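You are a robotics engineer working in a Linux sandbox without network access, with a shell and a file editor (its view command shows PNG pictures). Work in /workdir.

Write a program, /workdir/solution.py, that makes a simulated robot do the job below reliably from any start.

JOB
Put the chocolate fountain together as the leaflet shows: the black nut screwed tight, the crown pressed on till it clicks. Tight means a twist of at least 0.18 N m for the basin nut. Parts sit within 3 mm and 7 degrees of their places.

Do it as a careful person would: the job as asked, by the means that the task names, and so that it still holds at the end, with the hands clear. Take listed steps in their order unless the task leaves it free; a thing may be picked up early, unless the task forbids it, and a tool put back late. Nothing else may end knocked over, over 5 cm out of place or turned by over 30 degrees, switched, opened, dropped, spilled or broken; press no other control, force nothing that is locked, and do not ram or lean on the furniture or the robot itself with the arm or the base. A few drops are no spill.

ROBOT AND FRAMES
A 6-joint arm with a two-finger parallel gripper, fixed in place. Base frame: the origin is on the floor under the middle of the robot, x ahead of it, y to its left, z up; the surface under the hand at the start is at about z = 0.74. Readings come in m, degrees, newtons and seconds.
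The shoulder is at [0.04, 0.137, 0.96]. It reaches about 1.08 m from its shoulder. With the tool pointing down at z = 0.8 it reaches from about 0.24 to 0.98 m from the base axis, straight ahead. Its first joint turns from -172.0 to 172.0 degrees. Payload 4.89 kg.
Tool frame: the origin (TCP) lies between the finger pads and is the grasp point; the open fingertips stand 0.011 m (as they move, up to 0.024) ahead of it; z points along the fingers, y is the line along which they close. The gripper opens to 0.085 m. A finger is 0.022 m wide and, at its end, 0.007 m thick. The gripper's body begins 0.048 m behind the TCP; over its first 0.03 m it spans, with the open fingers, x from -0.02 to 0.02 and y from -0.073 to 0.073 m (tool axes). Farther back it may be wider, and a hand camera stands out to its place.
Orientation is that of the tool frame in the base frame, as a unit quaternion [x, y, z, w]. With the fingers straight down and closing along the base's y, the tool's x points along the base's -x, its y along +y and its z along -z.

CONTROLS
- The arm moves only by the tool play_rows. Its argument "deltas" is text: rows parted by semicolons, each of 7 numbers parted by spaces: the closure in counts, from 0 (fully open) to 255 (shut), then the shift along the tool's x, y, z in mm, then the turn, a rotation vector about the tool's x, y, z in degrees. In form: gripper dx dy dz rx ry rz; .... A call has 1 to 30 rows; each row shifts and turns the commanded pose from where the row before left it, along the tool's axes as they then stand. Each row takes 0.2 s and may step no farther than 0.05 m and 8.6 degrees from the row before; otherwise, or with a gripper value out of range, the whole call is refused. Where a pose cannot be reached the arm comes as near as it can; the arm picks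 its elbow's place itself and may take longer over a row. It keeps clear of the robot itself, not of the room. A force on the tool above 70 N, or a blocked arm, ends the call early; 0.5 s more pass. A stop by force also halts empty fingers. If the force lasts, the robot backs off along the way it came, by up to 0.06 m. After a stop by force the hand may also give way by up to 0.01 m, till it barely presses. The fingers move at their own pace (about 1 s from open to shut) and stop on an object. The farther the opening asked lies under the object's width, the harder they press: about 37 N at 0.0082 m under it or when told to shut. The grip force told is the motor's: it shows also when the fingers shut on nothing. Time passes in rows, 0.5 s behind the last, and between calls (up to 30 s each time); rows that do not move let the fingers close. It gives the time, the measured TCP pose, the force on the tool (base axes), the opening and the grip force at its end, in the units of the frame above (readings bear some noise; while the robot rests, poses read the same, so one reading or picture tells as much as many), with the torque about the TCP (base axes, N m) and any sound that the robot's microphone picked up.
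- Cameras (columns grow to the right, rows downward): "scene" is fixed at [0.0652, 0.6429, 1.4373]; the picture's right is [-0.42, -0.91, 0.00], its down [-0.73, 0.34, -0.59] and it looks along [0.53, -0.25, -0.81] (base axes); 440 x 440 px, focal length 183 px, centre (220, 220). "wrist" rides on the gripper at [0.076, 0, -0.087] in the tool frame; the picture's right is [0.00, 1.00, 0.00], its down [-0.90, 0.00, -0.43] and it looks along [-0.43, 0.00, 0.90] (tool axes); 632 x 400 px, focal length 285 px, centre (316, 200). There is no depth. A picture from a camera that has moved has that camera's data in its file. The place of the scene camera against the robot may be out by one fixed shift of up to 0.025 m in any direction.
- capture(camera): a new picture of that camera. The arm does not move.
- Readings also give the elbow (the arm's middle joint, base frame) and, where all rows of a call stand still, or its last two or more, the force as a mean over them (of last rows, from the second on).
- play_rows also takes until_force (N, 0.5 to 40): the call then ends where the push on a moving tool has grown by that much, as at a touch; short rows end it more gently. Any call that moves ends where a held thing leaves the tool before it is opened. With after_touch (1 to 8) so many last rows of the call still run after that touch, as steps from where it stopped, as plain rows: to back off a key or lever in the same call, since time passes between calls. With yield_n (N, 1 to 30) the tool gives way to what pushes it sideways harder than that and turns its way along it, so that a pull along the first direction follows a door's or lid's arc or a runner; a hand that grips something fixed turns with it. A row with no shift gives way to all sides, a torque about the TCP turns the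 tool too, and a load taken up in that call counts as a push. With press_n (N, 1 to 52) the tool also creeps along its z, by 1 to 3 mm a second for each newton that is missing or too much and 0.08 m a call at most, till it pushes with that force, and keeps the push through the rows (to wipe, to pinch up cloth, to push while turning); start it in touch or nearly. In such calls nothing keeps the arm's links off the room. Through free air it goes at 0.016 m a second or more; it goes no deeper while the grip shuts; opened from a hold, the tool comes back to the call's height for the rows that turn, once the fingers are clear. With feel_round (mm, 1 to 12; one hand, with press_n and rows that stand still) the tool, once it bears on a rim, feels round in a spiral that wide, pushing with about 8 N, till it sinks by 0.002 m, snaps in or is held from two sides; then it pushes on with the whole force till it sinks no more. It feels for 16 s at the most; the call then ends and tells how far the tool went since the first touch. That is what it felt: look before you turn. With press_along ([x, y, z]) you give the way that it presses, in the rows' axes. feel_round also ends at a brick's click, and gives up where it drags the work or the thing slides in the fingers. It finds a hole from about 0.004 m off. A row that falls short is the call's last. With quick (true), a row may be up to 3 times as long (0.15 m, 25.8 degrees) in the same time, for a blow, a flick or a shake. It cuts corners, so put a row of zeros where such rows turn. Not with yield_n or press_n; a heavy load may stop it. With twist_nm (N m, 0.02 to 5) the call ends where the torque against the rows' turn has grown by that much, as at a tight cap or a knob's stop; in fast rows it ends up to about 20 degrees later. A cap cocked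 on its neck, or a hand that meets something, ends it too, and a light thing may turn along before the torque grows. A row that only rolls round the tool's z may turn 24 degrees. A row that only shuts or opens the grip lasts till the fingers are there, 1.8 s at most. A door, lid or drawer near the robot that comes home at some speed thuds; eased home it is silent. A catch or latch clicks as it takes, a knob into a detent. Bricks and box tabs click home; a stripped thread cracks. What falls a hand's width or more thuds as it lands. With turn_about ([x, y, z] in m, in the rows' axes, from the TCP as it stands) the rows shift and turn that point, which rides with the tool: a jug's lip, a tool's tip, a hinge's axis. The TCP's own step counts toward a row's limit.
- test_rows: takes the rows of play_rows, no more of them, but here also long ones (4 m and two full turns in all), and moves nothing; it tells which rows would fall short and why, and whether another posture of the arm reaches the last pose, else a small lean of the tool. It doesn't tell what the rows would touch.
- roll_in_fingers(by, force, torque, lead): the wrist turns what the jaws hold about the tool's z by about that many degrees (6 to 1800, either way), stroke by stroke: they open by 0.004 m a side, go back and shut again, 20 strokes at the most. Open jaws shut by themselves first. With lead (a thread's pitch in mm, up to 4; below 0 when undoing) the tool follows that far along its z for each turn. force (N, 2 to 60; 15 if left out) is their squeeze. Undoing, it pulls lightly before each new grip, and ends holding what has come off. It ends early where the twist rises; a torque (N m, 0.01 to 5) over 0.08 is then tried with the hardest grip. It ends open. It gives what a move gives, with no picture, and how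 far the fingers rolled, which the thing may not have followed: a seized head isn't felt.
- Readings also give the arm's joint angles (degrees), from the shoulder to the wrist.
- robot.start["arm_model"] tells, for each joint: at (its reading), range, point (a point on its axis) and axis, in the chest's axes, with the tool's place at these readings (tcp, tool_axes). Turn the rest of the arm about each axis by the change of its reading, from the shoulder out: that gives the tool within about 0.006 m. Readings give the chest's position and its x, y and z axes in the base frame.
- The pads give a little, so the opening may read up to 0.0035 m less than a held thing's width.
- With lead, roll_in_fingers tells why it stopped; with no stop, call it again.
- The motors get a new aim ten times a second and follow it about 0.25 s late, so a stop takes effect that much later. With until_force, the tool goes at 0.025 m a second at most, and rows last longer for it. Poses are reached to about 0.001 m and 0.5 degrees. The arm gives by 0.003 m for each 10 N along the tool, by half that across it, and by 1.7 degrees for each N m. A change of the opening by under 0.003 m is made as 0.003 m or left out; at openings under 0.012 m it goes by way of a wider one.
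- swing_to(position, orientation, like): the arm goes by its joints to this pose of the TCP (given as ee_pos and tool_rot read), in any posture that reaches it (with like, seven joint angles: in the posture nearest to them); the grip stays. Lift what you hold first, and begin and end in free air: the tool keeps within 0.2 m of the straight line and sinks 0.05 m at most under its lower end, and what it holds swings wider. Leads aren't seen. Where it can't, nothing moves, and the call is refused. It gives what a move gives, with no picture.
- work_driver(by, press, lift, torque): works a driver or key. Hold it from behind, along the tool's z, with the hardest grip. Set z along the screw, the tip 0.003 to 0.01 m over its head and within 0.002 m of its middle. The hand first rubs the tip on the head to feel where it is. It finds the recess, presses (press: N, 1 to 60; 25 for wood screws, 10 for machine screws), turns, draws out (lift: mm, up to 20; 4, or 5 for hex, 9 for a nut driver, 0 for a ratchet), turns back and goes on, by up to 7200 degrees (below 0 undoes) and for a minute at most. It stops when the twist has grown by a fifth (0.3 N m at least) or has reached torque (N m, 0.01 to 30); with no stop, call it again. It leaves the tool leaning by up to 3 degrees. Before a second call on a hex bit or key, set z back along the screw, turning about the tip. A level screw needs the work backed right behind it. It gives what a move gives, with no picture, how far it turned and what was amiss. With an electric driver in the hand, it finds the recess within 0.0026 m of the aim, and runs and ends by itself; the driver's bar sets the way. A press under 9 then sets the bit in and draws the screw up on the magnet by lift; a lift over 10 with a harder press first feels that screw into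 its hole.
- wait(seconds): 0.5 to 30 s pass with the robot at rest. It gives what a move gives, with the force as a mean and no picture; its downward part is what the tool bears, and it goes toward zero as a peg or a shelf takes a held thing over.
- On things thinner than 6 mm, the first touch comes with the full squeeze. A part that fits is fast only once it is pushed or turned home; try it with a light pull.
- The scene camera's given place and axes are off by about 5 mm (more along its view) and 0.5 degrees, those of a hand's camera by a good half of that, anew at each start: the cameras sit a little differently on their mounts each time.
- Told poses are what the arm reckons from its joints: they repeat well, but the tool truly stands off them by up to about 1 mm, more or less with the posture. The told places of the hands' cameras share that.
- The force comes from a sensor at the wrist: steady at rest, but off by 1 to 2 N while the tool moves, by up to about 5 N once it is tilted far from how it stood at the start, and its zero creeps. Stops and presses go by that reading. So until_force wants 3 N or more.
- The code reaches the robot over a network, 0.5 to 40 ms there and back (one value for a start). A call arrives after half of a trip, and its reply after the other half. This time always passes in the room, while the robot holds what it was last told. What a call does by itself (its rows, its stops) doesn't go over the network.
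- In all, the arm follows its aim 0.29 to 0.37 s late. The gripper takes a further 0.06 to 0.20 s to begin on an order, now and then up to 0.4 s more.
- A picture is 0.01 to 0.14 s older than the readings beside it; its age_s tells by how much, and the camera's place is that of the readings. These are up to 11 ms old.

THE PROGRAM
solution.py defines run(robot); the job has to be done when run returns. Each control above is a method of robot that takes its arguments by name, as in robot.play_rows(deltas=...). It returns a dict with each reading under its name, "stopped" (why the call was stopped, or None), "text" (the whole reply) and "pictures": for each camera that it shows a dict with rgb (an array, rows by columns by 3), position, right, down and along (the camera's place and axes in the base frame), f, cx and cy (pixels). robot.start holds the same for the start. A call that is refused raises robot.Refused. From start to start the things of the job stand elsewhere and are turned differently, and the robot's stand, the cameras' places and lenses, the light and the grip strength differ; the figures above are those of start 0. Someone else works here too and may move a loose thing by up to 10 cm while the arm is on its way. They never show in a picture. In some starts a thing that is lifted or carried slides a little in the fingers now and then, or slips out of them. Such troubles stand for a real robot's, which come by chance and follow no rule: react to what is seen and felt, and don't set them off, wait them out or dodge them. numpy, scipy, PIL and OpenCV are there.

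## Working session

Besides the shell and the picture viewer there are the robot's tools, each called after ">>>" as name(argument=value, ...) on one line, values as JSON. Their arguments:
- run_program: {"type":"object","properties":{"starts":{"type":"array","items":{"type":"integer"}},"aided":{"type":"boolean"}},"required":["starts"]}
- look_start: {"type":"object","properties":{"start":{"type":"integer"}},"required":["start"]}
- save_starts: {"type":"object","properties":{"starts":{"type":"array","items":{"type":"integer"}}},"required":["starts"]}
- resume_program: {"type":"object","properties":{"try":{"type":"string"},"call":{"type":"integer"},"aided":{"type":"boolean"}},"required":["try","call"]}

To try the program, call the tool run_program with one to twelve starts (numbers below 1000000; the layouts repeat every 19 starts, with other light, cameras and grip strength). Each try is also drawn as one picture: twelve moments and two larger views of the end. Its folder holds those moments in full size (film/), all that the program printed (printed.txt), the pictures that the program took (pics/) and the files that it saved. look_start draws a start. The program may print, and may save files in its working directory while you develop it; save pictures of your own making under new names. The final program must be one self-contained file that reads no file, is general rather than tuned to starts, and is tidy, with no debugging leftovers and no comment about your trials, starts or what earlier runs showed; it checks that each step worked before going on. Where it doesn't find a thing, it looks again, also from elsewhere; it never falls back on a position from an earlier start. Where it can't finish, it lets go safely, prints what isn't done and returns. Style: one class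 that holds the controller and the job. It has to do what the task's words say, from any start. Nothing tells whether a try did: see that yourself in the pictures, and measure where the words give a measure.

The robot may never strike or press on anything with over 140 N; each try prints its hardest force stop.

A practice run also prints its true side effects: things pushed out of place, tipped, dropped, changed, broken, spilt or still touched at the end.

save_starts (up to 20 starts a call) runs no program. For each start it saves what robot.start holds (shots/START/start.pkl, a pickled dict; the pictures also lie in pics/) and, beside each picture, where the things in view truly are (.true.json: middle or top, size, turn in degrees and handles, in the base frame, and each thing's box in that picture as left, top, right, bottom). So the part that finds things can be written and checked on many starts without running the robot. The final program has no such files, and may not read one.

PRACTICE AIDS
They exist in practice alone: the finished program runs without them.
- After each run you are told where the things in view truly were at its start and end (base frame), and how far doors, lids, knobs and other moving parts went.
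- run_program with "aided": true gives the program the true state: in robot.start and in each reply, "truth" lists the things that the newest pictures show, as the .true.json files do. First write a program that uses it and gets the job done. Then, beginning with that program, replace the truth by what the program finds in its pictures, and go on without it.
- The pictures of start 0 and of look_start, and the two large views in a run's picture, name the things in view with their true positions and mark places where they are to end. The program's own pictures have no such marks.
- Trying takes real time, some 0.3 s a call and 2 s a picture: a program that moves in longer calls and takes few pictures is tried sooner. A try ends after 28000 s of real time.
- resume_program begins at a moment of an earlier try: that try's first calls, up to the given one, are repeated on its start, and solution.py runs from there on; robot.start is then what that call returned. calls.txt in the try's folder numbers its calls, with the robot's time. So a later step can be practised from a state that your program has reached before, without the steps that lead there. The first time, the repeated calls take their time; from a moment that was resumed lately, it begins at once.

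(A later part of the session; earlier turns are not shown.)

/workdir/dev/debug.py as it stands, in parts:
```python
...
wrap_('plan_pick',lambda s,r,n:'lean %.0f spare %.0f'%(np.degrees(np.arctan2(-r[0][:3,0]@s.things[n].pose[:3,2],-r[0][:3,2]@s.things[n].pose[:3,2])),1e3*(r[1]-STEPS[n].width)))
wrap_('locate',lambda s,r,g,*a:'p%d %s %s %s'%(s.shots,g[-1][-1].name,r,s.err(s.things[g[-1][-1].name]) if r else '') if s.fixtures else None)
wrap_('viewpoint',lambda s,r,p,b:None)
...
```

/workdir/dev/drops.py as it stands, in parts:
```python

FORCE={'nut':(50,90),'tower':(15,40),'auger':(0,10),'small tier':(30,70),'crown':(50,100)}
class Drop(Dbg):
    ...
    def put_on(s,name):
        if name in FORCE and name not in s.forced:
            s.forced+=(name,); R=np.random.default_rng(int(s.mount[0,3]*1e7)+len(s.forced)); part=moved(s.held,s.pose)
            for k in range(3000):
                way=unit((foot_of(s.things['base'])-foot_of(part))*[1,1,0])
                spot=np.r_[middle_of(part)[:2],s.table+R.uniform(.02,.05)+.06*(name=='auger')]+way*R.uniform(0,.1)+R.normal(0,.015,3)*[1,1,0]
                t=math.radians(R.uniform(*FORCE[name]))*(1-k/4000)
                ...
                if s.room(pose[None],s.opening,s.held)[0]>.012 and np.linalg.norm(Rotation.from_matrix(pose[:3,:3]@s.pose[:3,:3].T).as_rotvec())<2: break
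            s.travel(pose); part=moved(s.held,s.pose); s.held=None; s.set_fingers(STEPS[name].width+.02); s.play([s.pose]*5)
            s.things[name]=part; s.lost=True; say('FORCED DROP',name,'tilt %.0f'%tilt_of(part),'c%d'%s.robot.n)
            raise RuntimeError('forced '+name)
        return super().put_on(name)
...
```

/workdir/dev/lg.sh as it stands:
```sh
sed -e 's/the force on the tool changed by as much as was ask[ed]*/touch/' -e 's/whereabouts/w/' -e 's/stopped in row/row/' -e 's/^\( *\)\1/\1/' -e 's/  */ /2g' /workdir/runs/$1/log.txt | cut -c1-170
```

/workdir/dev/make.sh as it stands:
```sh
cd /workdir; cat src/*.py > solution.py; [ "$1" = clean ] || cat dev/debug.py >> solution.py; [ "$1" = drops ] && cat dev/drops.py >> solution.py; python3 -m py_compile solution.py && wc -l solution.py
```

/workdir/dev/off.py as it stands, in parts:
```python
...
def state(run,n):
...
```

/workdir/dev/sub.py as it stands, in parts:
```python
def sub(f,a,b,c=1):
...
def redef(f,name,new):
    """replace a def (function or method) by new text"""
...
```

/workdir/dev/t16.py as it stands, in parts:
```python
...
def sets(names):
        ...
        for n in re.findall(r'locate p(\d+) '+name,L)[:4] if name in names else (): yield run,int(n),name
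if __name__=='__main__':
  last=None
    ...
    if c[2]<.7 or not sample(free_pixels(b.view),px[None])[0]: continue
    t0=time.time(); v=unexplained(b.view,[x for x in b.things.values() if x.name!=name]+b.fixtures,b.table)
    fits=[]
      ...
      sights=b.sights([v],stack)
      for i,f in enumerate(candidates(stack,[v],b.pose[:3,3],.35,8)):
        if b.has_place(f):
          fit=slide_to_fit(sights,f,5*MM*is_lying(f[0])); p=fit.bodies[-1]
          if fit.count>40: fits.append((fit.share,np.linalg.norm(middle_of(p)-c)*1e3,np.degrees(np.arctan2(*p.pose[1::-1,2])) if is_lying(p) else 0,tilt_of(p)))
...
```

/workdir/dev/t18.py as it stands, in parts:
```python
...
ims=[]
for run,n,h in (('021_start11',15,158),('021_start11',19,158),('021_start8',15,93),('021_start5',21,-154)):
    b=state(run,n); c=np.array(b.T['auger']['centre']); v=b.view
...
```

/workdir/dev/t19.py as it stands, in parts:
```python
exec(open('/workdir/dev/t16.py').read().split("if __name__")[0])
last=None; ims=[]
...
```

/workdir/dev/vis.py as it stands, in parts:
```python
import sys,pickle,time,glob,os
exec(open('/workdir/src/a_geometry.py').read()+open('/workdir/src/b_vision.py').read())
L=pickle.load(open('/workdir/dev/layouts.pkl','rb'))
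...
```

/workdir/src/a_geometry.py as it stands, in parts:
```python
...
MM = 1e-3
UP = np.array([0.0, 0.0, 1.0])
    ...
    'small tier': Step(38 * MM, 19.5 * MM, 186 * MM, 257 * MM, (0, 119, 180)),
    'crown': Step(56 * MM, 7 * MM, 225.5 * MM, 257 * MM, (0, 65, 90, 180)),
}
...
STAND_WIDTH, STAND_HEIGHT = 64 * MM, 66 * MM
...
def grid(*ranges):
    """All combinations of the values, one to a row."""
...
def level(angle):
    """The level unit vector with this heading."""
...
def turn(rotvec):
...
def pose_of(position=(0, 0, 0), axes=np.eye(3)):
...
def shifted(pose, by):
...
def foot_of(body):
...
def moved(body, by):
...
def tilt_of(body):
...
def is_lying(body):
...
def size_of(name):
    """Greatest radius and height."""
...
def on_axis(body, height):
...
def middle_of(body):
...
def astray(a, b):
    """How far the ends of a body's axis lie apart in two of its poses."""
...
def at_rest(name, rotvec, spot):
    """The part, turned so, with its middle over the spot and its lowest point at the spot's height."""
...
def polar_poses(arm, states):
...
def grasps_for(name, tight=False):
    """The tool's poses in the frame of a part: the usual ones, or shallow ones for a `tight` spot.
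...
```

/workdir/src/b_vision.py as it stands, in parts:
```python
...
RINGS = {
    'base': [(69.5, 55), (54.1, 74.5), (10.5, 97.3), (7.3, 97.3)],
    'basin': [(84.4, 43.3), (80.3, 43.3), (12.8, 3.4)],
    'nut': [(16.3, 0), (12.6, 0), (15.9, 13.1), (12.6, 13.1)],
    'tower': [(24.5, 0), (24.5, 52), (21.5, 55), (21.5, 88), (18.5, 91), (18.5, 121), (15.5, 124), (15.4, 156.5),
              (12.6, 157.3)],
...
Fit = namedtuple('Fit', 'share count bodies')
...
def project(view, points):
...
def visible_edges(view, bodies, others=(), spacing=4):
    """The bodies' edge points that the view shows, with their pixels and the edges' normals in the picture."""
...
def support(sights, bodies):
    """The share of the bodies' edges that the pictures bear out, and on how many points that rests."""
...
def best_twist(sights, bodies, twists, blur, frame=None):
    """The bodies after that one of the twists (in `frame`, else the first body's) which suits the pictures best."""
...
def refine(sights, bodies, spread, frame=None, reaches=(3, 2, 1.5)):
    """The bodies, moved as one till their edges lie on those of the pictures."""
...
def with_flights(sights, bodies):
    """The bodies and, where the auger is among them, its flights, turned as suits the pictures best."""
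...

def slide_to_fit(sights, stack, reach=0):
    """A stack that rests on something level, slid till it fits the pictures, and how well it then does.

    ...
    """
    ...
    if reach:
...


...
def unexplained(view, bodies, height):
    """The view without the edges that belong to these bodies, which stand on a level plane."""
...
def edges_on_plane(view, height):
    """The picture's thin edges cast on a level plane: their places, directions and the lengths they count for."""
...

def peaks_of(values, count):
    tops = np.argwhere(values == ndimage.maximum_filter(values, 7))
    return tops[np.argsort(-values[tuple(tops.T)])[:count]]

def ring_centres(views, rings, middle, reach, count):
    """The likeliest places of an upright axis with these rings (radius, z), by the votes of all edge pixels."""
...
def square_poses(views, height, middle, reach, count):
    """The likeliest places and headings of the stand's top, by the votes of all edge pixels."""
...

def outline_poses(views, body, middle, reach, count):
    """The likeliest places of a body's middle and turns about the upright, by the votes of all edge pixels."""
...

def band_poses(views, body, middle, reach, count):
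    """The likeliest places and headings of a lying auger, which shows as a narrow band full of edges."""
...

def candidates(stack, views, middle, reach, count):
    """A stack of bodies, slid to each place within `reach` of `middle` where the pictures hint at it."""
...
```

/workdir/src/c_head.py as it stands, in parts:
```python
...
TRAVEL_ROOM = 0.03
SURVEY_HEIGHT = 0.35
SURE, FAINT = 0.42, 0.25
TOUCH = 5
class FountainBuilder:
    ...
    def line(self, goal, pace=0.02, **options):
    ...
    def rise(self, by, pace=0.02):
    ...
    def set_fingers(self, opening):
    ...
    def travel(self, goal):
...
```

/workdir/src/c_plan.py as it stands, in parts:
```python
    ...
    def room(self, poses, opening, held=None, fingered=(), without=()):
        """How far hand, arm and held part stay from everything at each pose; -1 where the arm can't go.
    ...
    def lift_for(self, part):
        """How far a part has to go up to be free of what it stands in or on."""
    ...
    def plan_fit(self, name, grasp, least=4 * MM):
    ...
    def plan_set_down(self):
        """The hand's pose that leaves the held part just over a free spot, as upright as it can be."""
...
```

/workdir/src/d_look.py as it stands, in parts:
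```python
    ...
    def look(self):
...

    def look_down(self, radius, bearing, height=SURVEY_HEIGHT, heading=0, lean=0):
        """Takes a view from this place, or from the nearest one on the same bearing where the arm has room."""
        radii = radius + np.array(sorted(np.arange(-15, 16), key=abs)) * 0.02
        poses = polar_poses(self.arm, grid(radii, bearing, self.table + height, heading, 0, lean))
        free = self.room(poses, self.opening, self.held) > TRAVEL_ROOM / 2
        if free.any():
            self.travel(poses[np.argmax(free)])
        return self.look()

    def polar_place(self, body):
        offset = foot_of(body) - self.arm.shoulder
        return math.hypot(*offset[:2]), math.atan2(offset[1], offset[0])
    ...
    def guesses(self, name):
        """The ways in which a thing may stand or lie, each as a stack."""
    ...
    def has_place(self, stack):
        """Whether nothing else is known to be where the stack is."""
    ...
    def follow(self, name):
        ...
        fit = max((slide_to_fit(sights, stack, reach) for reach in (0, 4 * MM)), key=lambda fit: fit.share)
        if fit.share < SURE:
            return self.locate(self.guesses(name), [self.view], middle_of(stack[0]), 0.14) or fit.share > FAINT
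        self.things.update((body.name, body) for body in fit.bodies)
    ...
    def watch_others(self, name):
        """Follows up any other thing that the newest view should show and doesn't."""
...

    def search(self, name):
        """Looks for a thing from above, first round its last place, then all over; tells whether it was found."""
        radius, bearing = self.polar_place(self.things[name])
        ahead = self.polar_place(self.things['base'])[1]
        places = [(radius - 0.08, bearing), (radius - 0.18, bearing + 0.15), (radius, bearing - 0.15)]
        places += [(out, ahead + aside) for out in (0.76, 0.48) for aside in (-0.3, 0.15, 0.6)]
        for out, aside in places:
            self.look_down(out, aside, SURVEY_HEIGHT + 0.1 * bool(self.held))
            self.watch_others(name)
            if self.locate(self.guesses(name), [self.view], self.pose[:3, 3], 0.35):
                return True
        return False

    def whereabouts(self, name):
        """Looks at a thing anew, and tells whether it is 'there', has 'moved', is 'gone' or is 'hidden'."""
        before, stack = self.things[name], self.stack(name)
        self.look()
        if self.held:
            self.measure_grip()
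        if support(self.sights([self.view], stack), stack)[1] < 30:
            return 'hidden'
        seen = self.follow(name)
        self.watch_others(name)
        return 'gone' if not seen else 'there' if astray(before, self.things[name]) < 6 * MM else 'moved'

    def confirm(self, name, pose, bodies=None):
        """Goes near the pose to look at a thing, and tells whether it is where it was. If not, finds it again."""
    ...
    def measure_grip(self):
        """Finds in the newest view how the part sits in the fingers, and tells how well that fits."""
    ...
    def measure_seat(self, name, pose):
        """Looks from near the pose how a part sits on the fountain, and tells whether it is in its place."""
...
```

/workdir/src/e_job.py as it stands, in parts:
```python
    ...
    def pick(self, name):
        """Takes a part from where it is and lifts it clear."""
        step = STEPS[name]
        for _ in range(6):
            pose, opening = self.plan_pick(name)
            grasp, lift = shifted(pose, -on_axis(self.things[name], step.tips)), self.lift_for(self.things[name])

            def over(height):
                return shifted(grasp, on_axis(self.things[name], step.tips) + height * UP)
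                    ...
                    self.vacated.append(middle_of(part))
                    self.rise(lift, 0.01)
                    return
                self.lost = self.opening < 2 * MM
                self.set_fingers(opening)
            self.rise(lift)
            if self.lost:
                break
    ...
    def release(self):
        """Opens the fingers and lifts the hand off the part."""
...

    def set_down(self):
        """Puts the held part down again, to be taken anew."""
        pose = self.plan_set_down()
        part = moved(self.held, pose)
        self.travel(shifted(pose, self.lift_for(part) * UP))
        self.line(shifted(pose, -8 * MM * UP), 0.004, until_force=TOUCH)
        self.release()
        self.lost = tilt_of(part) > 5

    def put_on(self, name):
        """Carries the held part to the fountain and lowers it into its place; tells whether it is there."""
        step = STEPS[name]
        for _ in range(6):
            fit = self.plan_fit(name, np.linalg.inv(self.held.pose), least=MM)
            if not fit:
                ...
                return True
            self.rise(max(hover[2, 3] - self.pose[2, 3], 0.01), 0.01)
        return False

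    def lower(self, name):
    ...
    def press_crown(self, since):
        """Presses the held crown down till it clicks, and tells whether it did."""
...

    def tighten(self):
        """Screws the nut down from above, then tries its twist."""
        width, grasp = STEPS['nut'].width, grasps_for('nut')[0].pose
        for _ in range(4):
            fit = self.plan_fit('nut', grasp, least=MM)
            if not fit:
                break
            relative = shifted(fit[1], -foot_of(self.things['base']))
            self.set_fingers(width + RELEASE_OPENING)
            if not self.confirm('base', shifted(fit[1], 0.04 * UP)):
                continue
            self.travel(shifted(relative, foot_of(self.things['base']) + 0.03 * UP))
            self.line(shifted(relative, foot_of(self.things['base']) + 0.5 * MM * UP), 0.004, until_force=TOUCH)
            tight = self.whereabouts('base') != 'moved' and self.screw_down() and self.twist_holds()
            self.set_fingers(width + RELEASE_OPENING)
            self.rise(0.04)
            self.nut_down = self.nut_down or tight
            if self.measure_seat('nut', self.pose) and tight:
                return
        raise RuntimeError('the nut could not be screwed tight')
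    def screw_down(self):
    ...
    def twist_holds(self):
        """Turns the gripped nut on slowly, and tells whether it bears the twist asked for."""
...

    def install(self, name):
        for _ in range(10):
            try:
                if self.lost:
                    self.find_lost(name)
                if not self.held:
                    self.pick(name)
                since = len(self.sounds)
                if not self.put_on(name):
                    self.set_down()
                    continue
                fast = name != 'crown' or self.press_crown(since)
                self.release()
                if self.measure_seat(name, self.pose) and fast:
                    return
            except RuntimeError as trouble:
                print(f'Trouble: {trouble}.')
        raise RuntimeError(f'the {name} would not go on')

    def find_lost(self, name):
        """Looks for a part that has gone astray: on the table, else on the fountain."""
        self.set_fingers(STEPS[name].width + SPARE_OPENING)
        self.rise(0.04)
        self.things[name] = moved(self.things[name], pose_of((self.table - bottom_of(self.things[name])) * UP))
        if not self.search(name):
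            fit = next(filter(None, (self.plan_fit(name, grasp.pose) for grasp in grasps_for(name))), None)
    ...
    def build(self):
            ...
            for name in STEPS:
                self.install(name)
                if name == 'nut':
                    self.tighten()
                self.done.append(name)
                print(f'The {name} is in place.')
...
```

View /workdir/dev/m.png

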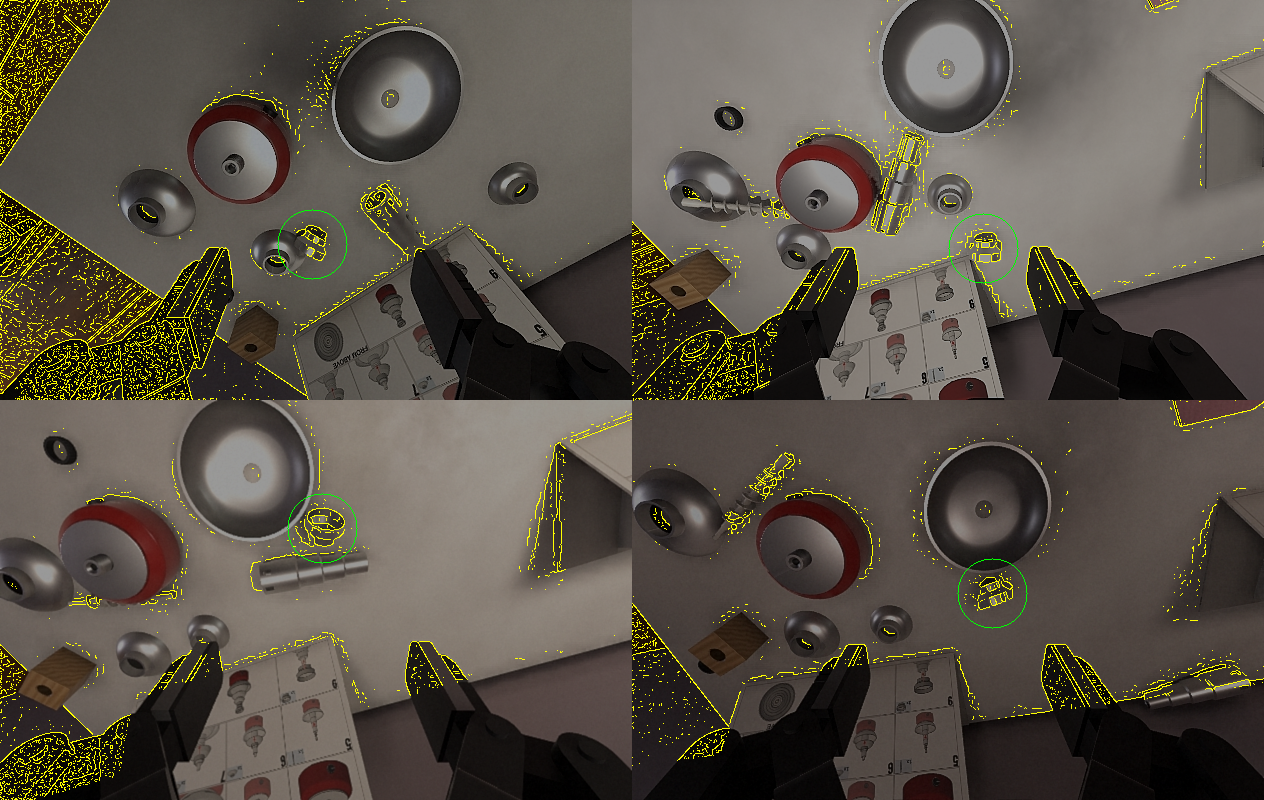

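```bash
cd /workdir && export OMP_NUM_THREADS=1 && cat > dev/e1.py <<'E'
exec(open('/workdir/dev/sub.py').read())
redef('src/b_vision.py','outline_poses','')
redef('src/b_vision.py','band_poses','''
def patch_poses(views, body, middle, reach, count):
    """The likeliest places and headings of a lying body, which shows as a patch full of edges on the bare table."""
    cell, headings = 3 * MM, np.arange(48) * np.pi / 48
    bins = int(2 * reach / cell)
    corner, (radius, length) = middle[:2] - reach, size_of(body.name)
    spots, _, weights = map(np.concatenate, zip(*(edges_on_plane(view, middle_of(body)[2]) for view in views)))
    density = np.histogram2d(*((spots - corner) / cell).T, bins, [[0, bins]] * 2, weights=weights)[0]
    offsets, votes = (np.moveaxis(np.indices((81, 81)), 0, -1) - 40) * cell, []
    for heading in headings:
        along, across = (np.abs(offsets @ level(heading + angle)[:2]) for angle in (0, np.pi / 2))
        beyond = np.hypot(np.maximum(along - max(length / 2 - radius, 0), 0), across) - radius
        patch, border = beyond < 0, (beyond > 6 * MM) & (beyond < 25 * MM)
        kernel = patch / patch.sum() - 1.5 * border / border.sum()
        votes.append(cv2.filter2D(density, -1, kernel, borderType=cv2.BORDER_CONSTANT))
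    votes = ndimage.gaussian_filter(np.array(votes), (0, 0.7, 0.7))
    return [(corner + (top + 0.5) * cell, headings[votes[:, top[0], top[1]].argmax()])
            for top in peaks_of(votes.max(0), count, 15)]
''')
sub('src/b_vision.py','''def peaks_of(values, count):
    tops = np.argwhere(values == ndimage.maximum_filter(values, 7))''','''def peaks_of(values, count, window=7):
    tops = np.argwhere(values == ndimage.maximum_filter(values, window))''')
redef('src/b_vision.py','candidates','''
def candidates(stack, sights, middle, reach, count):
    """A stack of bodies, slid to each place within `reach` of `middle` where the pictures hint at it."""
    lowest, views = stack[0], [view for view, _ in sights]
    if is_lying(lowest):
        return [found for centre, heading in patch_poses(views, lowest, middle, reach, count // 2)
                for found in turn_to_fit(sights, lowest, centre, heading)]
    if lowest.name == 'stand':
        stack = [moved(body, pose_of(axes=lowest.pose[:3, :3].T)) for body in stack]
        places = square_poses(views, foot_of(lowest)[2] + STAND_HEIGHT, middle, reach, count)
    else:
        rings = [(radius * MM, on_axis(body, height * MM)[2]) for body in stack for radius, height in RINGS[body.name]]
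        places = [(centre, 0) for centre in ring_centres(views, rings, middle, reach, count)]
    back = pose_of(-middle_of(stack[0]) * [1, 1, 0])
    return [[moved(body, pose_of([*centre, 0], turn(heading * UP)) @ back) for body in stack]
            for centre, heading in places]


def turn_to_fit(sights, body, centre, heading):
    """The two best ways to lay a body near the centre; a long one lies about along the heading."""
    radius, length = size_of(body.name)
    if length > 3 * radius:
        headings = heading + np.array([0, np.pi])
        twists = grid(np.arange(-24, 25, 2) * MM, np.arange(-6, 6.1, 1.5) * MM, 0, 0, 0, np.linspace(-0.12, 0.12, 13))
    else:
        headings = np.arange(24) * np.pi / 12
        twists = grid(np.arange(-14, 15, 2) * MM, np.arange(-14, 15, 2) * MM, 0, 0, 0, [-0.09, 0, 0.09])
    frames = pose_of([*centre, middle_of(body)[2]], turn(headings[:, None] * UP))
    back = np.linalg.inv(level_frame(body))
    options = [best_twist(sights, [moved(body, frame @ back)], twists, 1.3, frame) for frame in frames]
    return sorted(options, key=lambda bodies: -support(sights, bodies)[0])[:2]
''')
redef('src/b_vision.py','slide_to_fit','''
def level_frame(body):
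    """The frame with z up at the body's middle; its x heads as the axis of a lying body does."""
    return pose_of(middle_of(body), turn(math.atan2(*body.pose[1::-1, 2]) * is_lying(body) * UP))


def slide_to_fit(sights, stack, reach=0):
    """A stack that rests on something level, slid till it fits the pictures, and how well it then does.

    With a `reach`, all places that near are tried first.
    """
    frame, turnable = level_frame(stack[0]), stack[0].name == 'stand' or is_lying(stack[0])
    bodies = with_flights(sights, stack)
    if reach:
        steps = np.linspace(-1, 1, 9)
        twists = grid(reach * steps, reach * steps, MM * np.arange(-1, 2), 0, 0, 0.1 * steps if turnable else 0)
        bodies = best_twist(sights, bodies, twists, 1.5, frame)
    bodies = refine(sights, bodies, [4 * MM, 4 * MM, 0.3 * MM, 0, 0, 0.1 * turnable], frame)
    share, count = support(sights, [body for body in bodies if body.name != 'stand'] or bodies)
    return Fit(share, count, bodies[:len(stack)])
''')
sub('src/a_geometry.py',"(0, 65, 90, 180)","(0, 67, 180)")
sub('dev/t16.py',"candidates(stack,[v],","candidates(stack,sights,"); sub('dev/t16.py',"slide_to_fit(sights,f,5*MM*is_lying(f[0]))","slide_to_fit(sights,f)")
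sub('dev/t16.py',"t0=time.time();","b.things={k:x for k,x in b.things.items() if foot_of(x)[2]>.7 or k==name}; t0=time.time();")
E
python3 dev/e1.py; python3 dev/t16.py auger tower > dev/o1.txt & python3 dev/t16.py crown > dev/o2.txt; wait; cat dev/o1.txt dev/o2.txt
```

```text
_start1 tow 95: 0.36(1,h41,t95) vs 0.19 | 0.38(2,h41,t95) vs 0.10 | 0.41(2,h41,t95) vs 0.29 | 0.53(2,h41,t95) vs 0.17 | 0.58(2,h41,t95) vs 0.14 | 
start11 aug 90: 0.16(9,h158,t90) vs 0.14 | 0.12(9,h155,t90) vs 0.04 | 0.28(2,h158,t90) vs 0.20 | 0.23(1,h158,t90) vs 0.16 | 0.27(1,h158,t90) vs 0.19 | 
start11 tow 0: 0.62(1,h0,t0) vs 0.25 | 0.47(1,h0,t0) vs 0.24 | 0.57(1,h0,t0) vs 0.13 | 0.68(1,h0,t0) vs 0.24 | 0.73(1,h0,t0) vs 0.13 | 
start13 aug 90: 0.22(22,h122,t90) vs 0.18 | 0.20(38,h-58,t90) vs 0.14 | 0.30(0,h122,t90) vs 0.14 | 0.29(3,h-58,t90) vs 0.12 | 0.35(25,h121,t90) vs 0.22 | 
start13 tow 68: - vs 0.13 | - vs 0.14 | - vs 0.13 | - vs 0.09 | 
start14 aug 73: 0.16(17,h-34,t90) vs 0.13 | 0.14(26,h-30,t90) vs 0.12 | 0.24(16,h-36,t90) vs 0.19 | 0.22(22,h-32,t90) vs 0.16 | 0.18(35,h152,t90) vs 0.05 | 
start14 tow 95: 0.37(1,h-133,t95) vs 0.21 | 0.44(2,h-133,t95) vs 0.18 | 0.46(1,h-132,t95) vs 0.11 | 0.49(1,h-133,t95) vs 0.16 | 0.61(1,h-132,t95) vs 0.20 | 
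_start2 aug 90: 0.17(3,h164,t90) vs 0.20 | 0.22(2,h163,t90) vs 0.08 | 0.16(9,h163,t90) vs 0.14 | 0.24(2,h166,t90) vs 0.16 | 0.04(29,h118,t90) vs 0.13 | 
_start2 tow 95: 0.34(1,h168,t95) vs 0.22 | 0.26(1,h168,t95) vs 0.07 | 0.35(1,h168,t95) vs 0.13 | 0.46(1,h168,t95) vs 0.08 | 0.52(1,h168,t95) vs 0.26 | 
_start5 aug 90: 0.31(1,h27,t90) vs 0.15 | 0.28(1,h26,t90) vs 0.19 | 0.17(28,h-152,t90) vs 0.20 | 0.37(1,h-154,t90) vs 0.17 | 0.37(1,h-154,t90) vs 0.15 | 
_start5 tow 95: 0.19(12,h-165,t95) vs 0.11 | - vs 0.06 | 
_start6 tow 95: 0.24(5,h40,t95) vs 0.16 | 0.32(1,h43,t95) vs 0.32 | 0.39(1,h43,t95) vs 0.20 | 0.18(4,h39,t95) vs 0.19 | 
_start8 aug 90: 0.23(5,h-88,t90) vs 0.16 | 0.18(11,h95,t90) vs 0.09 | 0.35(4,h91,t90) vs 0.16 | 0.38(3,h91,t90) vs 0.23 | 0.44(3,h91,t90) vs 0.16 | 
_start8 tow 0: 0.62(3,h0,t0) vs 0.19 | 0.60(4,h0,t0) vs 0.20 | 0.65(3,h0,t0) vs 0.17 | 0.72(3,h0,t0) vs 0.10 | 
_start4 aug 90: 0.13(8,h-16,t90) vs 0.13 | 0.29(1,h163,t90) vs 0.09 | 0.17(9,h165,t90) vs 0.14 | 0.22(11,h-17,t90) vs 0.14 | 
start12 aug 90: 0.24(13,h88,t90) vs 0.10 | 0.22(13,h-86,t90) vs 0.08 | 0.29(2,h87,t90) vs 0.11 | 0.31(3,h-93,t90) vs 0.14 | 
start12 tow 95: 0.31(1,h-61,t95) vs 0.11 | 0.34(1,h-61,t95) vs 0.21 | 0.24(2,h-58,t95) vs 0.12 | 0.9769942760467529

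_start1 cro 67: 0.31(2,h-32,t67) vs 0.29 | 0.28(15,h-23,t67) vs 0.32 | 0.38(2,h-30,t67) vs 0.30 | 0.42(2,h-30,t67) vs 0.35 | 0.33(10,h-27,t67) vs 0.28 | 
start11 cro 180: 0.63(1,h0,t180) vs 0.26 | 0.55(1,h0,t180) vs 0.43 | 0.69(0,h0,t180) vs 0.25 | 0.64(1,h0,t180) vs 0.33 | 0.64(0,h0,t180) vs 0.24 | 
start13 cro 180: 0.62(1,h0,t180) vs 0.28 | 0.53(1,h0,t180) vs 0.30 | 0.67(2,h0,t180) vs 0.31 | 0.59(1,h0,t180) vs 0.28 | 0.59(1,h0,t180) vs 0.26 | 
start14 cro 67: 0.33(1,h70,t67) vs 0.35 | 0.27(21,h0,t0) vs 0.38 | 0.34(1,h69,t67) vs 0.35 | 0.40(1,h70,t67) vs 0.44 | 0.50(1,h70,t67) vs 0.28 | 
_start2 cro 67: 0.58(1,h-120,t67) vs 0.22 | 0.50(1,h-120,t67) vs 0.43 | 0.61(1,h-120,t67) vs 0.23 | 0.55(1,h-120,t67) vs 0.19 | 0.63(1,h-121,t67) vs 0.49 | 
_start5 cro 67: 0.38(1,h101,t67) vs 0.27 | 0.38(1,h100,t67) vs 0.26 | 0.48(1,h100,t67) vs 0.23 | 0.50(1,h100,t67) vs 0.21 | 0.47(1,h100,t67) vs 0.34 | 
_start6 cro 73: 0.38(2,h88,t67) vs 0.41 | 0.29(3,h90,t67) vs 0.39 | 0.31(2,h90,t67) vs 0.47 | 0.33(2,h88,t67) vs 0.23 | 0.33(3,h88,t67) vs 0.29 | 
_start8 cro 67: 0.37(4,h19,t67) vs 0.39 | 0.37(3,h19,t67) vs 0.33 | 0.43(3,h19,t67) vs 0.31 | 0.57(3,h19,t67) vs 0.35 | 0.47(3,h19,t67) vs 0.27 | 3.8714168071746826
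```

```bash
cd /workdir && export OMP_NUM_THREADS=1 && cat > dev/t19.py <<'E'
exec(open('/workdir/dev/t16.py').read().split("if __name__")[0])
ims=[]
for run,n in (('021_start6',33),('021_start6',31),('021_start2',35),('021_start2',32),('021_start14',34),('021_start14',32),('021_start11',33),('021_start8',32)):
    name='crown'; b=state(run,n); c=np.array(b.T[name]['centre']); b.things={k:x for k,x in b.things.items() if foot_of(x)[2]>.7 or k==name}
    v=unexplained(b.view,[x for x in b.things.values() if x.name!=name]+b.fixtures,b.table); fits=[]
    for stack in b.guesses(name):
      sights=b.sights([v],stack)
      fits+=[slide_to_fit(sights,f) for f in candidates(stack,sights,b.pose[:3,3],.35,8) if b.has_place(f)]
    f=max((f for f in fits if f.count>40 and np.linalg.norm(middle_of(f.bodies[0])-c)>.04),key=lambda f:f.share); p=f.bodies[0]
    im=v.rgb.copy(); 
    for q in visible_edges(v,[p],sights[0][1])[1]: im[int(q[1]),int(q[0])]=(0,255,0)
    cc=project(v,middle_of(p)); im=cv2.warpAffine(im,np.array([[2,0,150-2*cc[0]],[0,2,150-2*cc[1]]]),(300,300)); cv2.putText(im,'%.2f/%d t%.0f'%(f.share,f.count,tilt_of(p)),(5,20),0,.6,(255,255,0),2); ims.append(im)
cv2.imwrite('dev/m.png',np.vstack([np.hstack(ims[:4]),np.hstack(ims[4:])])[...,::-1])
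E
python3 dev/t19.py
```

```text
(no output)
```

View /workdir/dev/m.png

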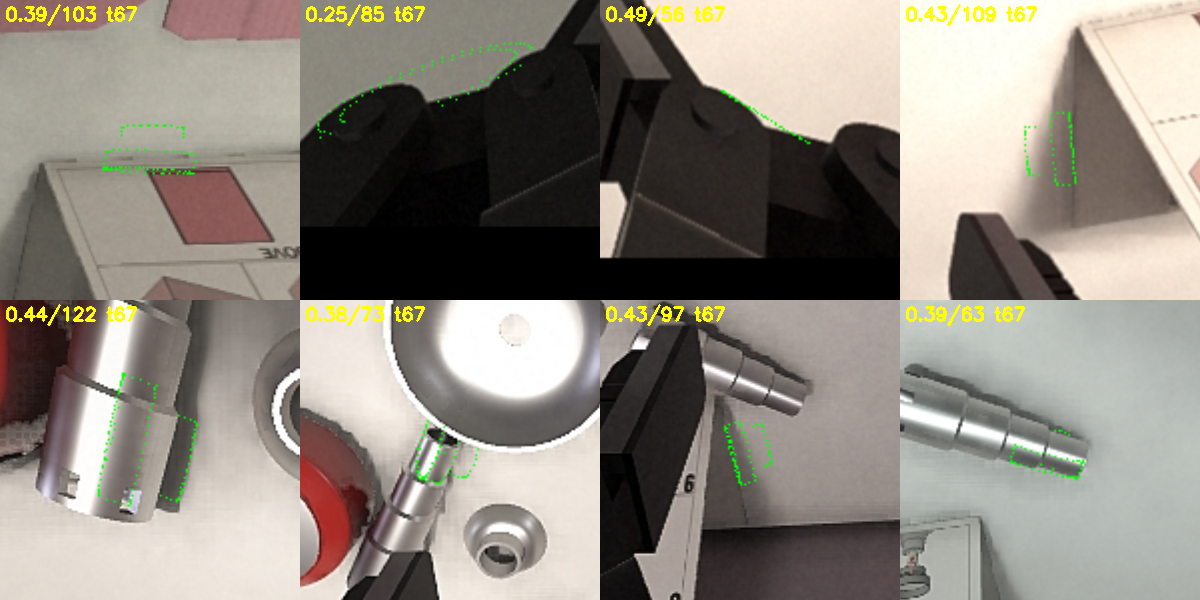

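```bash
cd /workdir && export OMP_NUM_THREADS=1 && cat > dev/e1.py <<'E'
exec(open('/workdir/dev/sub.py').read())
redef('src/d_look.py','locate','''
    def locate(self, guesses, views, middle, reach, count=8, least=SURE):
        """Looks for each of the stacks in the views, and takes note of the one that fits best, if any does."""
        fits = []
        for stack in guesses:
            sights, lying = self.sights(views, stack), is_lying(stack[0])
            if lying:
                sights = [(unexplained(view, others + self.fixtures, self.table), others) for view, others in sights]
            fits += [slide_to_fit(sights, found, 2 * MM * lying)
                     for found in candidates(stack, sights, middle, reach, count) if self.has_place(found)]
        best = max((fit for fit in fits if fit.count > 40), default=Fit(0, 0, []), key=lambda fit: fit.share)
        if best.share > least:
            self.things.update((body.name, body) for body in best.bodies)
        return best.share > least
''')
redef('src/d_look.py','search','''
    def search(self, name):
        """Looks for a thing from above, first round its last place, then all over; tells whether it was found.

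        What seems to be the thing on its side is looked at from close by before it is believed.
        """
        radius, bearing = self.polar_place(self.things[name])
        ahead = self.polar_place(self.things['base'])[1]
        places = [(radius - 0.08, bearing), (radius - 0.18, bearing + 0.15), (radius, bearing - 0.15)]
        places += [(out, ahead + aside) for out in (0.76, 0.48) for aside in (-0.3, 0.15, 0.6)]
        views = []
        for out, aside in places:
            views.append(self.look_down(out, aside, SURVEY_HEIGHT + 0.1 * bool(self.held)))
            self.watch_others(name)
            if self.locate(self.guesses(name), views[-1:], self.pose[:3, 3], 0.35):
                return True
            fallen = self.guesses(name, lying=True)
            if len(views) > 1 and self.locate(fallen, views[-3:], self.pose[:3, 3], 0.35, least=HINT):
                radius, bearing = self.polar_place(self.things[name])
                close = [self.look_down(radius - 0.02, bearing, 0.14, heading) for heading in (-0.8, 0.8)]
                if self.locate(self.guesses(name) + fallen, close, middle_of(self.things[name]), 0.12, 4, FAINT):
                    return True
        return False
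''')
redef('src/d_look.py','guesses','''
    def guesses(self, name, lying=False):
        """The ways in which a thing may stand, or else lie, each as a stack."""
        if name not in STEPS or name in self.done:
            return [] if lying else [self.stack(name)]
        guesses = [[at_rest(name, [0, math.radians(tilt), 0], self.table * UP)] for tilt in STEPS[name].rests]
        if name == 'auger':
            stand = self.things['stand']
            guesses.append([stand, Body(name, pose_of(foot_of(stand) + AUGER_FOOT * UP))])
        return [stack for stack in guesses if is_lying(stack[0]) == lying]
''')
redef('src/d_look.py','look_down','''
    def look_down(self, radius, bearing, height=SURVEY_HEIGHT, heading=0, lean=0):
        """Takes a view from this place, or from the nearest one on the same bearing where the arm has room."""
        shifts = grid(np.arange(-15, 16) * 0.02, 0, np.arange(4) * 0.05, 0, 0, 0)
        shifts = shifts[np.argsort(np.linalg.norm(shifts, axis=1))]
        poses = polar_poses(self.arm, shifts + [radius, bearing, self.table + height, heading, 0, lean])
        free = self.room(poses, self.opening, self.held) > TRAVEL_ROOM / 2
        if free.any():
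            self.travel(poses[np.argmax(free)])
        return self.look()
''')
sub('src/d_look.py','''        offset = foot_of(body) - self.arm.shoulder''','''        offset = middle_of(body) - self.arm.shoulder''')
sub('src/d_look.py','''        if fit.share < SURE:
            return''','''        if fit.share < (HINT if is_lying(stack[0]) else SURE):
            return''')
sub('src/c_head.py',"SURE, FAINT = 0.42, 0.25","SURE, FAINT, HINT = 0.42, 0.25, 0.15  # shares of a thing's edges that the pictures have to bear out")
sub('src/e_job.py','''                self.lost = self.opening < 2 * MM
''','''                self.lost = self.opening < 2 * MM or is_lying(self.things[name])
''')
sub('dev/debug.py',"if s.fixtures else None)","if s.fixtures and g and r else None)")
sub('dev/drops.py',"FORCE={'nut':(50,90),'tower':(15,40),'auger':(0,10),'small tier':(30,70),'crown':(50,100)}","FORCE={'tower':(30,45),'auger':(0,10),'crown':(60,110)}")
sub('dev/drops.py',"s.travel(pose); part","""try: s.travel(pose)
            except RuntimeError: s.forced=s.forced[:-1]; raise
            part""")
sub('dev/drops.py',"R.uniform(.02,.05)+.06*(name=='auger')","R.uniform(.015,.03)+.03*(name=='auger')")
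sub('dev/drops.py',"R=np.random.default_rng(int(s.mount[0,3]*1e7)+len(s.forced))","R=np.random.default_rng(int(s.mount[0,3]*1e7)+s.robot.n)")
sub('dev/drops.py',"way*R.uniform(0,.1)","way*R.uniform(0.03,.15)")
E
python3 dev/e1.py; cat > dev/t16b.py <<'E'
exec(open('/workdir/dev/t16.py').read().split("if __name__")[0])
import itertools
for (run,name),g in itertools.groupby(sets(sys.argv[1:]),key=lambda x:(x[0],x[2])):
    B=[state(run,n) for _,n,_ in g]; b=B[-1]; t=b.T[name]
    if not 30<t['tilt']<150 or t['centre'][2]<.7: continue
    b.things={k:x for k,x in b.things.items() if foot_of(x)[2]>.7 or k==name}; out=[]
    for views,least in ((B[:2],HINT),(B[:3],HINT),(B[3:5],FAINT)):
        if not views: continue
        t0=time.time(); ok=b.locate(b.guesses(name,True),[x.view for x in views],views[-1].pose[:3,3],.35,8,least); p=b.things[name]
        out.append('%.2f e%.0f h%.0f'%(support(b.sights([x.view for x in views],[p]),with_flights(b.sights([x.view for x in views],[p]),[p]))[0],np.linalg.norm(middle_of(p)-t['centre'])*1e3,np.degrees(np.arctan2(*p.pose[1::-1,2]))) if ok else '-')
    print(run[-7:],name,t['tilt'],' | '.join(out),'%.0fs'%(time.time()-t0),flush=True)
E
python3 dev/t16b.py auger tower > dev/o1.txt & python3 dev/t16b.py crown > dev/o2.txt; wait; cat dev/o1.txt dev/o2.txt
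```

```text
_start1 tower 95 0.39 e2 h41 | 0.41 e2 h41 | 0.58 e2 h41 3s
start11 auger 90 - | - | 0.30 e2 h158 4s
start13 auger 90 0.24 e2 h-58 | 0.28 e0 h122 | 0.35 e13 h-59 3s
start13 tower 68 - | - | - 2s
start14 auger 73 - | - | - 4s
start14 tower 95 0.41 e2 h-133 | 0.43 e1 h-133 | 0.56 e2 h-132 2s
_start2 auger 90 0.23 e2 h164 | 0.21 e2 h164 | - 4s
_start2 tower 95 0.31 e2 h168 | 0.33 e1 h168 | 0.50 e1 h168 2s
_start5 auger 90 0.32 e2 h27 | 0.28 e2 h27 | 0.38 e1 h-154 5s
_start5 tower 95 - | - 3s
_start6 tower 95 0.27 e3 h45 | 0.29 e332 h-3 | 0.53 e1 h43 2s
_start8 auger 90 - | 0.30 e4 h91 | 0.44 e4 h91 5s
_start4 auger 90 0.23 e2 h-16 | 0.16 e5 h-20 | - 3s
start12 auger 90 - | 0.28 e2 h87 | 0.30 e3 h-93 2s
start12 tower 95 0.33 e1 h-61 | 0.34 e1 h-61 | - 1s
_start1 crown 67 0.29 e441 h-135 | 0.45 e2 h-30 | 0.59 e3 h-29 6s
start14 crown 67 0.36 e1 h70 | 0.36 e1 h69 | 0.50 e1 h70 4s
_start2 crown 67 0.56 e2 h-121 | 0.59 e2 h-120 | 0.63 e2 h-121 4s
_start5 crown 67 0.40 e1 h101 | 0.43 e1 h100 | 0.50 e2 h100 5s
_start6 crown 73 0.36 e2 h88 | 0.43 e413 h-42 | 0.34 e3 h88 6s
_start8 crown 67 0.39 e135 h66 | 0.43 e3 h19 | 0.54 e4 h19 6s
```

```bash
cd /workdir && export OMP_NUM_THREADS=1 && sed -i 's/self.locate(fallen, views\[-3:\], self.pose\[:3, 3\], 0.35, least=HINT)/self.locate(fallen, views[-3:], self.pose[:3, 3], 0.25, least=HINT)/' src/d_look.py && bash dev/lg.sh 020_start12 | sed -n '/pick tower c193/,/install auger/p' | grep -v '!' | sed 's/base there [^|]*|//' | cut -c1-130 | awk 'NR<14 || NR>38'
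```

```text
 pick tower c193 t479
  plan_pick lean -62 spare 20 
  w p71 tower there 0.66/400 err[-0.5 1.4 -1.5] 
  w p72 tower there 0.68/388 err[-0.1 0.7 -0.5] 
  w p73 tower there 0.67/376 err[-0.4 0.9 -0.5] 
 put_on tower c204 t499
  w p74  g0.62 d4.2 a20.0 rel[ -5.9 -116.7 -1.1] err[ 6.6 1.6 -5.9] tilt 20/28 
  w p75  g0.78 d0.4 a1.1 rel[-2.9 0.9 34.9] err[ 7.4 2.1 -4.3] tilt 1/8 
  lower tower c209 t516
   w p76  g0.78 d0.2 a0.3 rel[-0.4 1.6 19.3] err[ 6.5 2.7 -2.9] tilt 0/6 
   w p77  g0.78 d0.1 a0.2 rel[-0. 2. 19.9] err[ 6.9 2.6 -3.1] tilt 1/6 
   w p78  g0.77 d0.2 a0.2 rel[-0.9 1.3 19.2] err[ 6.3 2.2 -3.1] tilt 1/6 
   w p79  g0.80 d0.1 a0.0 rel[-1.1 1.2 19.7] err[ 6.1 3.2 -3.3] tilt 0/6 
  w p98  g0.86 d0.1 a0.1 rel[ 0.6 -0.7 33.6] err[-1.3 2.7 0.3] tilt 0/3 
  EXC put_on RuntimeError('no free way for the arm')
 put_on tower c279 t591
  w p99  g0.84 d0.1 a0.1 rel[ 0.2 -0.1 34. ] err[-0.8 3.2 -0.3] tilt 0/3 
  w p100  g0.84 d0.1 a0.0 rel[ 0.1 -0.1 34.1] err[-0.9 3.1 -0.3] tilt 0/3 
  lower tower c283 t600
   w p101  g0.75 d0.0 a0.1 rel[-0.2 -0. 15.3] err[-1.3 2.4 -0. ] tilt 0/2 
   w p102  g0.75 d0.1 a0.1 rel[-0.1 -0. 15.2] err[-1.1 2.5 -0. ] tilt 0/2 
   w p103  g0.86 d0.3 a0.1 rel[-0.7 -0.5 15.7] err[-1.5 2.2 -0.3] tilt 0/2 
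   w p104  g0.77 d0.1 a0.2 rel[-1.1 -1.9 15.1] err[-1.7 1.3 -0.1] tilt 0/2 
   -> False
  w p105  g0.82 d0.1 a0.1 rel[ 0.2 0.2 34.2] err[-1.9 1.7 -0.1] tilt 0/2 
  w p106  g0.81 d0.0 a0.1 rel[ 0.4 1. 33.7] err[-1.6 1.8 0.4] tilt 0/2 
  lower tower c301 t619
   w p107  g0.81 d0.1 a0.2 rel[-0.3 -1.1 15.2] err[-2.2 1.2 -0.1] tilt 0/2 
   w p108  g0.80 d0.1 a0.1 rel[-0.3 -0.9 15. ] err[-2.1 1.2 -0.3] tilt 0/2 
   w p109  g0.82 d0.1 a0.1 rel[-0.6 -0.5 15.4] err[-2.6 1.3 -0.5] tilt 0/2 
   w p110  g0.79 d0.0 a0.0 rel[-0.4 -0.4 15. ] err[-2.3 1.4 -0.3] tilt 0/2 
   -> False
  w p111  g0.83 d0.2 a0.1 rel[ 0.2 0.9 34.8] err[-2.6 1.4 0.4] tilt 0/2 
  w p112  g0.84 d0.1 a0.1 rel[-0.4 -0.5 33.6] err[-1.8 1.4 0.3] tilt 0/2 
  lower tower c319 t638
   w p113  g0.83 d0.2 a0.1 rel[ 0.5 -0.6 15.2] err[-2.8 1.4 -0.1] tilt 0/2 
   w p114  g0.86 d0.1 a0.0 rel[-0.9 -1.1 14.9] err[-2.1 1.1 -0.4] tilt 0/2 
   w p115  g0.86 d0.1 a0.0 rel[-1. -1.1 15. ] err[-2.4 0.8 -0.2] tilt 1/2 
   w p116  g0.83 d0.2 a0.1 rel[-0.2 0.2 15. ] err[-2.8 1.8 -0.3] tilt 0/2 
   -> False
  w p117  g0.86 d0.0 a0.1 rel[-0.1 -0.2 34.3] err[-2.1 1.2 -0. ] tilt 0/2 
  w p118  g0.69 d1.3 a0.5 rel[-0.7 -1.5 33.7] err[-6.5 -2.2 -0.7] tilt 0/5 
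  lower tower c337 t659
   w p119  g0.74 d0.1 a0.1 rel[-0.1 0.2 21.6] err[-7. -1.9 -0.7] tilt 0/5 
   w p120  g0.73 d0.1 a0.1 rel[-0.7 -0.7 21.9] err[-6.7 -1.7 -0.1] tilt 0/5 
   w p121  g0.73 d0.2 a0.0 rel[-0.7 -0.4 21.6] err[-6.6 -2.4 0.3] tilt 0/5 
   w p122  g0.75 d0.0 a0.0 rel[-0.7 -0.4 21.3] err[-6.4 -1.5 -0.1] tilt 0/4 
   -> False
  w p123  g0.76 d0.1 a0.0 rel[ 0.6 0.4 34.4] err[-6.9 -1.7 0.2] tilt 0/4 
  w p124  g0.76 d0.1 a0.0 rel[-0.6 0. 34.3] err[-6.2 -2.2 -0.8] tilt 0/4 
  lower tower c355 t678
   w p125  g0.75 d0.0 a0.0 rel[-0.8 -0.2 21.4] err[-6.3 -2.3 0.1] tilt 0/4 
   w p126  g0.75 d0.0 a0.0 rel[-0.9 -0.3 21.4] err[-6.6 -1.5 0.2] tilt 0/4 
   w p127  g0.77 d0.1 a0.0 rel[-0.6 -0.2 21.4] err[-6.6 -1.1 0.1] tilt 0/4 
   w p128  g0.77 d0.0 a0.0 rel[-0.6 -0.2 21.4] err[-6.3 -1.3 0.2] tilt 0/4 
   -> False
  w p129  g0.79 d0.2 a0.0 rel[ 0.8 -0.2 33.8] err[-6.5 -2.2 -0.5] tilt 0/5 
  w p130  g0.82 d3.9 a5.8 rel[-11.3 -11.1 33.1] err[-11.6 -7.4 -1.6] tilt 6/4 
  lower tower c373 t697
   w p131  g0.82 d1.1 a0.2 rel[ 0.2 0.8 21.4] err[-11.6 -6.7 -2.7] tilt 0/10 
   w p132  g0.81 d0.5 a0.1 rel[-0. 1. 21.1] err[-11.7 -6.6 -2.2] tilt 1/10 
   w p133  g0.82 d0.1 a0.1 rel[-0.1 1.2 21.2] err[-11.8 -6.6 -2.2] tilt 1/10 
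   w p134  g0.82 d0.1 a0.1 rel[-0.5 1.4 21.5] err[-11.7 -6.5 -1.8] tilt 1/10 
   -> False
  -> False
 set_down c387 t712
 pick tower c391 t723
  plan_pick lean -0 spare 20 
   locate p135 tower True err[-0.1 0.4 -1.2] tilt 0/0 
  w p135 tower moved 0.73/339 err[-0.1 0.4 -1.2] 
  plan_pick lean 0 spare 20 
  w p136 tower there 0.76/344 err[-0.1 0.4 -2.1] 
  w p137 tower there 0.78/348 err[ 0.1 0.4 -2.1] 
  w p138 tower there 0.80/433 err[ 0.1 0.4 -1.8] 
 put_on tower c405 t743
  w p139  g0.71 d0.4 a0.2 rel[ 0.1 0.3 34.2] err[-0.5 0.5 -2.2] tilt 0/0 
  w p140  g0.70 d0.7 a0.2 rel[ 0.4 1.2 35. ] err[-0.4 0.3 -1. ] tilt 0/0 
  lower tower c409 t751
   w p141  g0.70 d0.1 a0.0 rel[-0.3 -0.3 0.3] err[ 0.3 0.2 -1.1] tilt 0/0 
   -> True
  -> True
  w p142 base there 0.71/596 err[-0.6 -0.6 -1.1] 
 measure_seat tower True 0.65/324 lost False err[ 0.5 -0.1 -2.1] tilt 0/0 
install auger c416 t762
```

```bash
cd /workdir && export OMP_NUM_THREADS=1 && cat > dev/e1.py <<'E'
exec(open('/workdir/dev/sub.py').read())
redef('src/e_job.py','set_down','''
    def set_down(self):
        """Puts the held part down again, to be taken anew."""
        for _ in range(3):
            pose, before = self.plan_set_down(), self.held
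            self.travel(shifted(pose, self.lift_for(moved(self.held, pose)) * UP))
            self.look()
            self.measure_grip()
            if astray(before, self.held) < 6 * MM:
                break
        self.line(shifted(pose, -0.015 * UP), 0.004, until_force=TOUCH)
        self.lost = tilt_of(moved(self.held, self.pose)) > 5
        self.release()
''')
sub('src/e_job.py','''        step = STEPS[name]
        for _ in range(6):
            fit = self.plan_fit(name, np.linalg.inv(self.held.pose), least=MM)
            if not fit:
                return False
''','''        step, misses = STEPS[name], 0
        for _ in range(6):
            fit = self.plan_fit(name, np.linalg.inv(self.held.pose), least=MM)
            if not fit or misses == 3:
                return False
''')
sub('src/e_job.py','''            self.rise(max(hover[2, 3] - self.pose[2, 3], 0.01), 0.01)
''','''            self.rise(max(hover[2, 3] - self.pose[2, 3], 0.01), 0.01)
            misses += 1
''')
sub('src/e_job.py','''                    self.rise(lift, 0.01)
                    return
''','''                    self.rise(lift, 0.01)
                    if is_lying(part):
                        self.look()
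                        self.measure_grip()
                    return
''')
redef('src/e_job.py','tighten','''
    def tighten(self):
        """Screws the nut down from above, then tries its twist; tells whether it is tight and in its place."""
        opening, grasp = STEPS['nut'].width + RELEASE_OPENING, grasps_for('nut')[0].pose
        self.set_fingers(opening)
        fit = self.plan_fit('nut', grasp, least=MM)
        if not fit:
            raise RuntimeError('no room to turn the nut')
        relative = shifted(fit[1], -foot_of(self.things['base']))
        if not self.confirm('base', shifted(fit[1], 0.04 * UP)):
            return False
        self.travel(shifted(relative, foot_of(self.things['base']) + 0.03 * UP))
        self.line(shifted(relative, foot_of(self.things['base']) + 0.5 * MM * UP), 0.004, until_force=TOUCH)
        tight = self.whereabouts('base') != 'moved' and self.screw_down() and self.twist_holds()
        self.set_fingers(opening)
        self.rise(0.04)
        self.nut_down = self.nut_down or tight
        return self.measure_seat('nut', self.pose) and tight
''')
redef('src/e_job.py','install','''
    def install(self, name):
        """One attempt to bring a part from wherever it is to its place; tells whether it is there."""
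        if self.lost:
            self.find_lost(name)
        if not self.held:
            self.pick(name)
        since = len(self.sounds)
        if not self.put_on(name):
            self.set_down()
            return False
        fast = name != 'crown' or self.press_crown(since)
        self.release()
        return self.measure_seat(name, self.pose) and fast

    @staticmethod
    def persist(attempt, times, failure):
        for _ in range(times):
            try:
                if attempt():
                    return
            except RuntimeError as trouble:
                print(f'Trouble: {trouble}.')
        raise RuntimeError(failure)
''')
sub('src/e_job.py','''                self.install(name)
                if name == 'nut':
                    self.tighten()
''','''                self.persist(lambda: self.install(name), 14, f'the {name} would not go on')
                if name == 'nut':
                    self.persist(self.tighten, 6, 'the nut would not come tight')
''')
E
python3 dev/e1.py; bash dev/make.sh drops
```

```text
1596 solution.py
```

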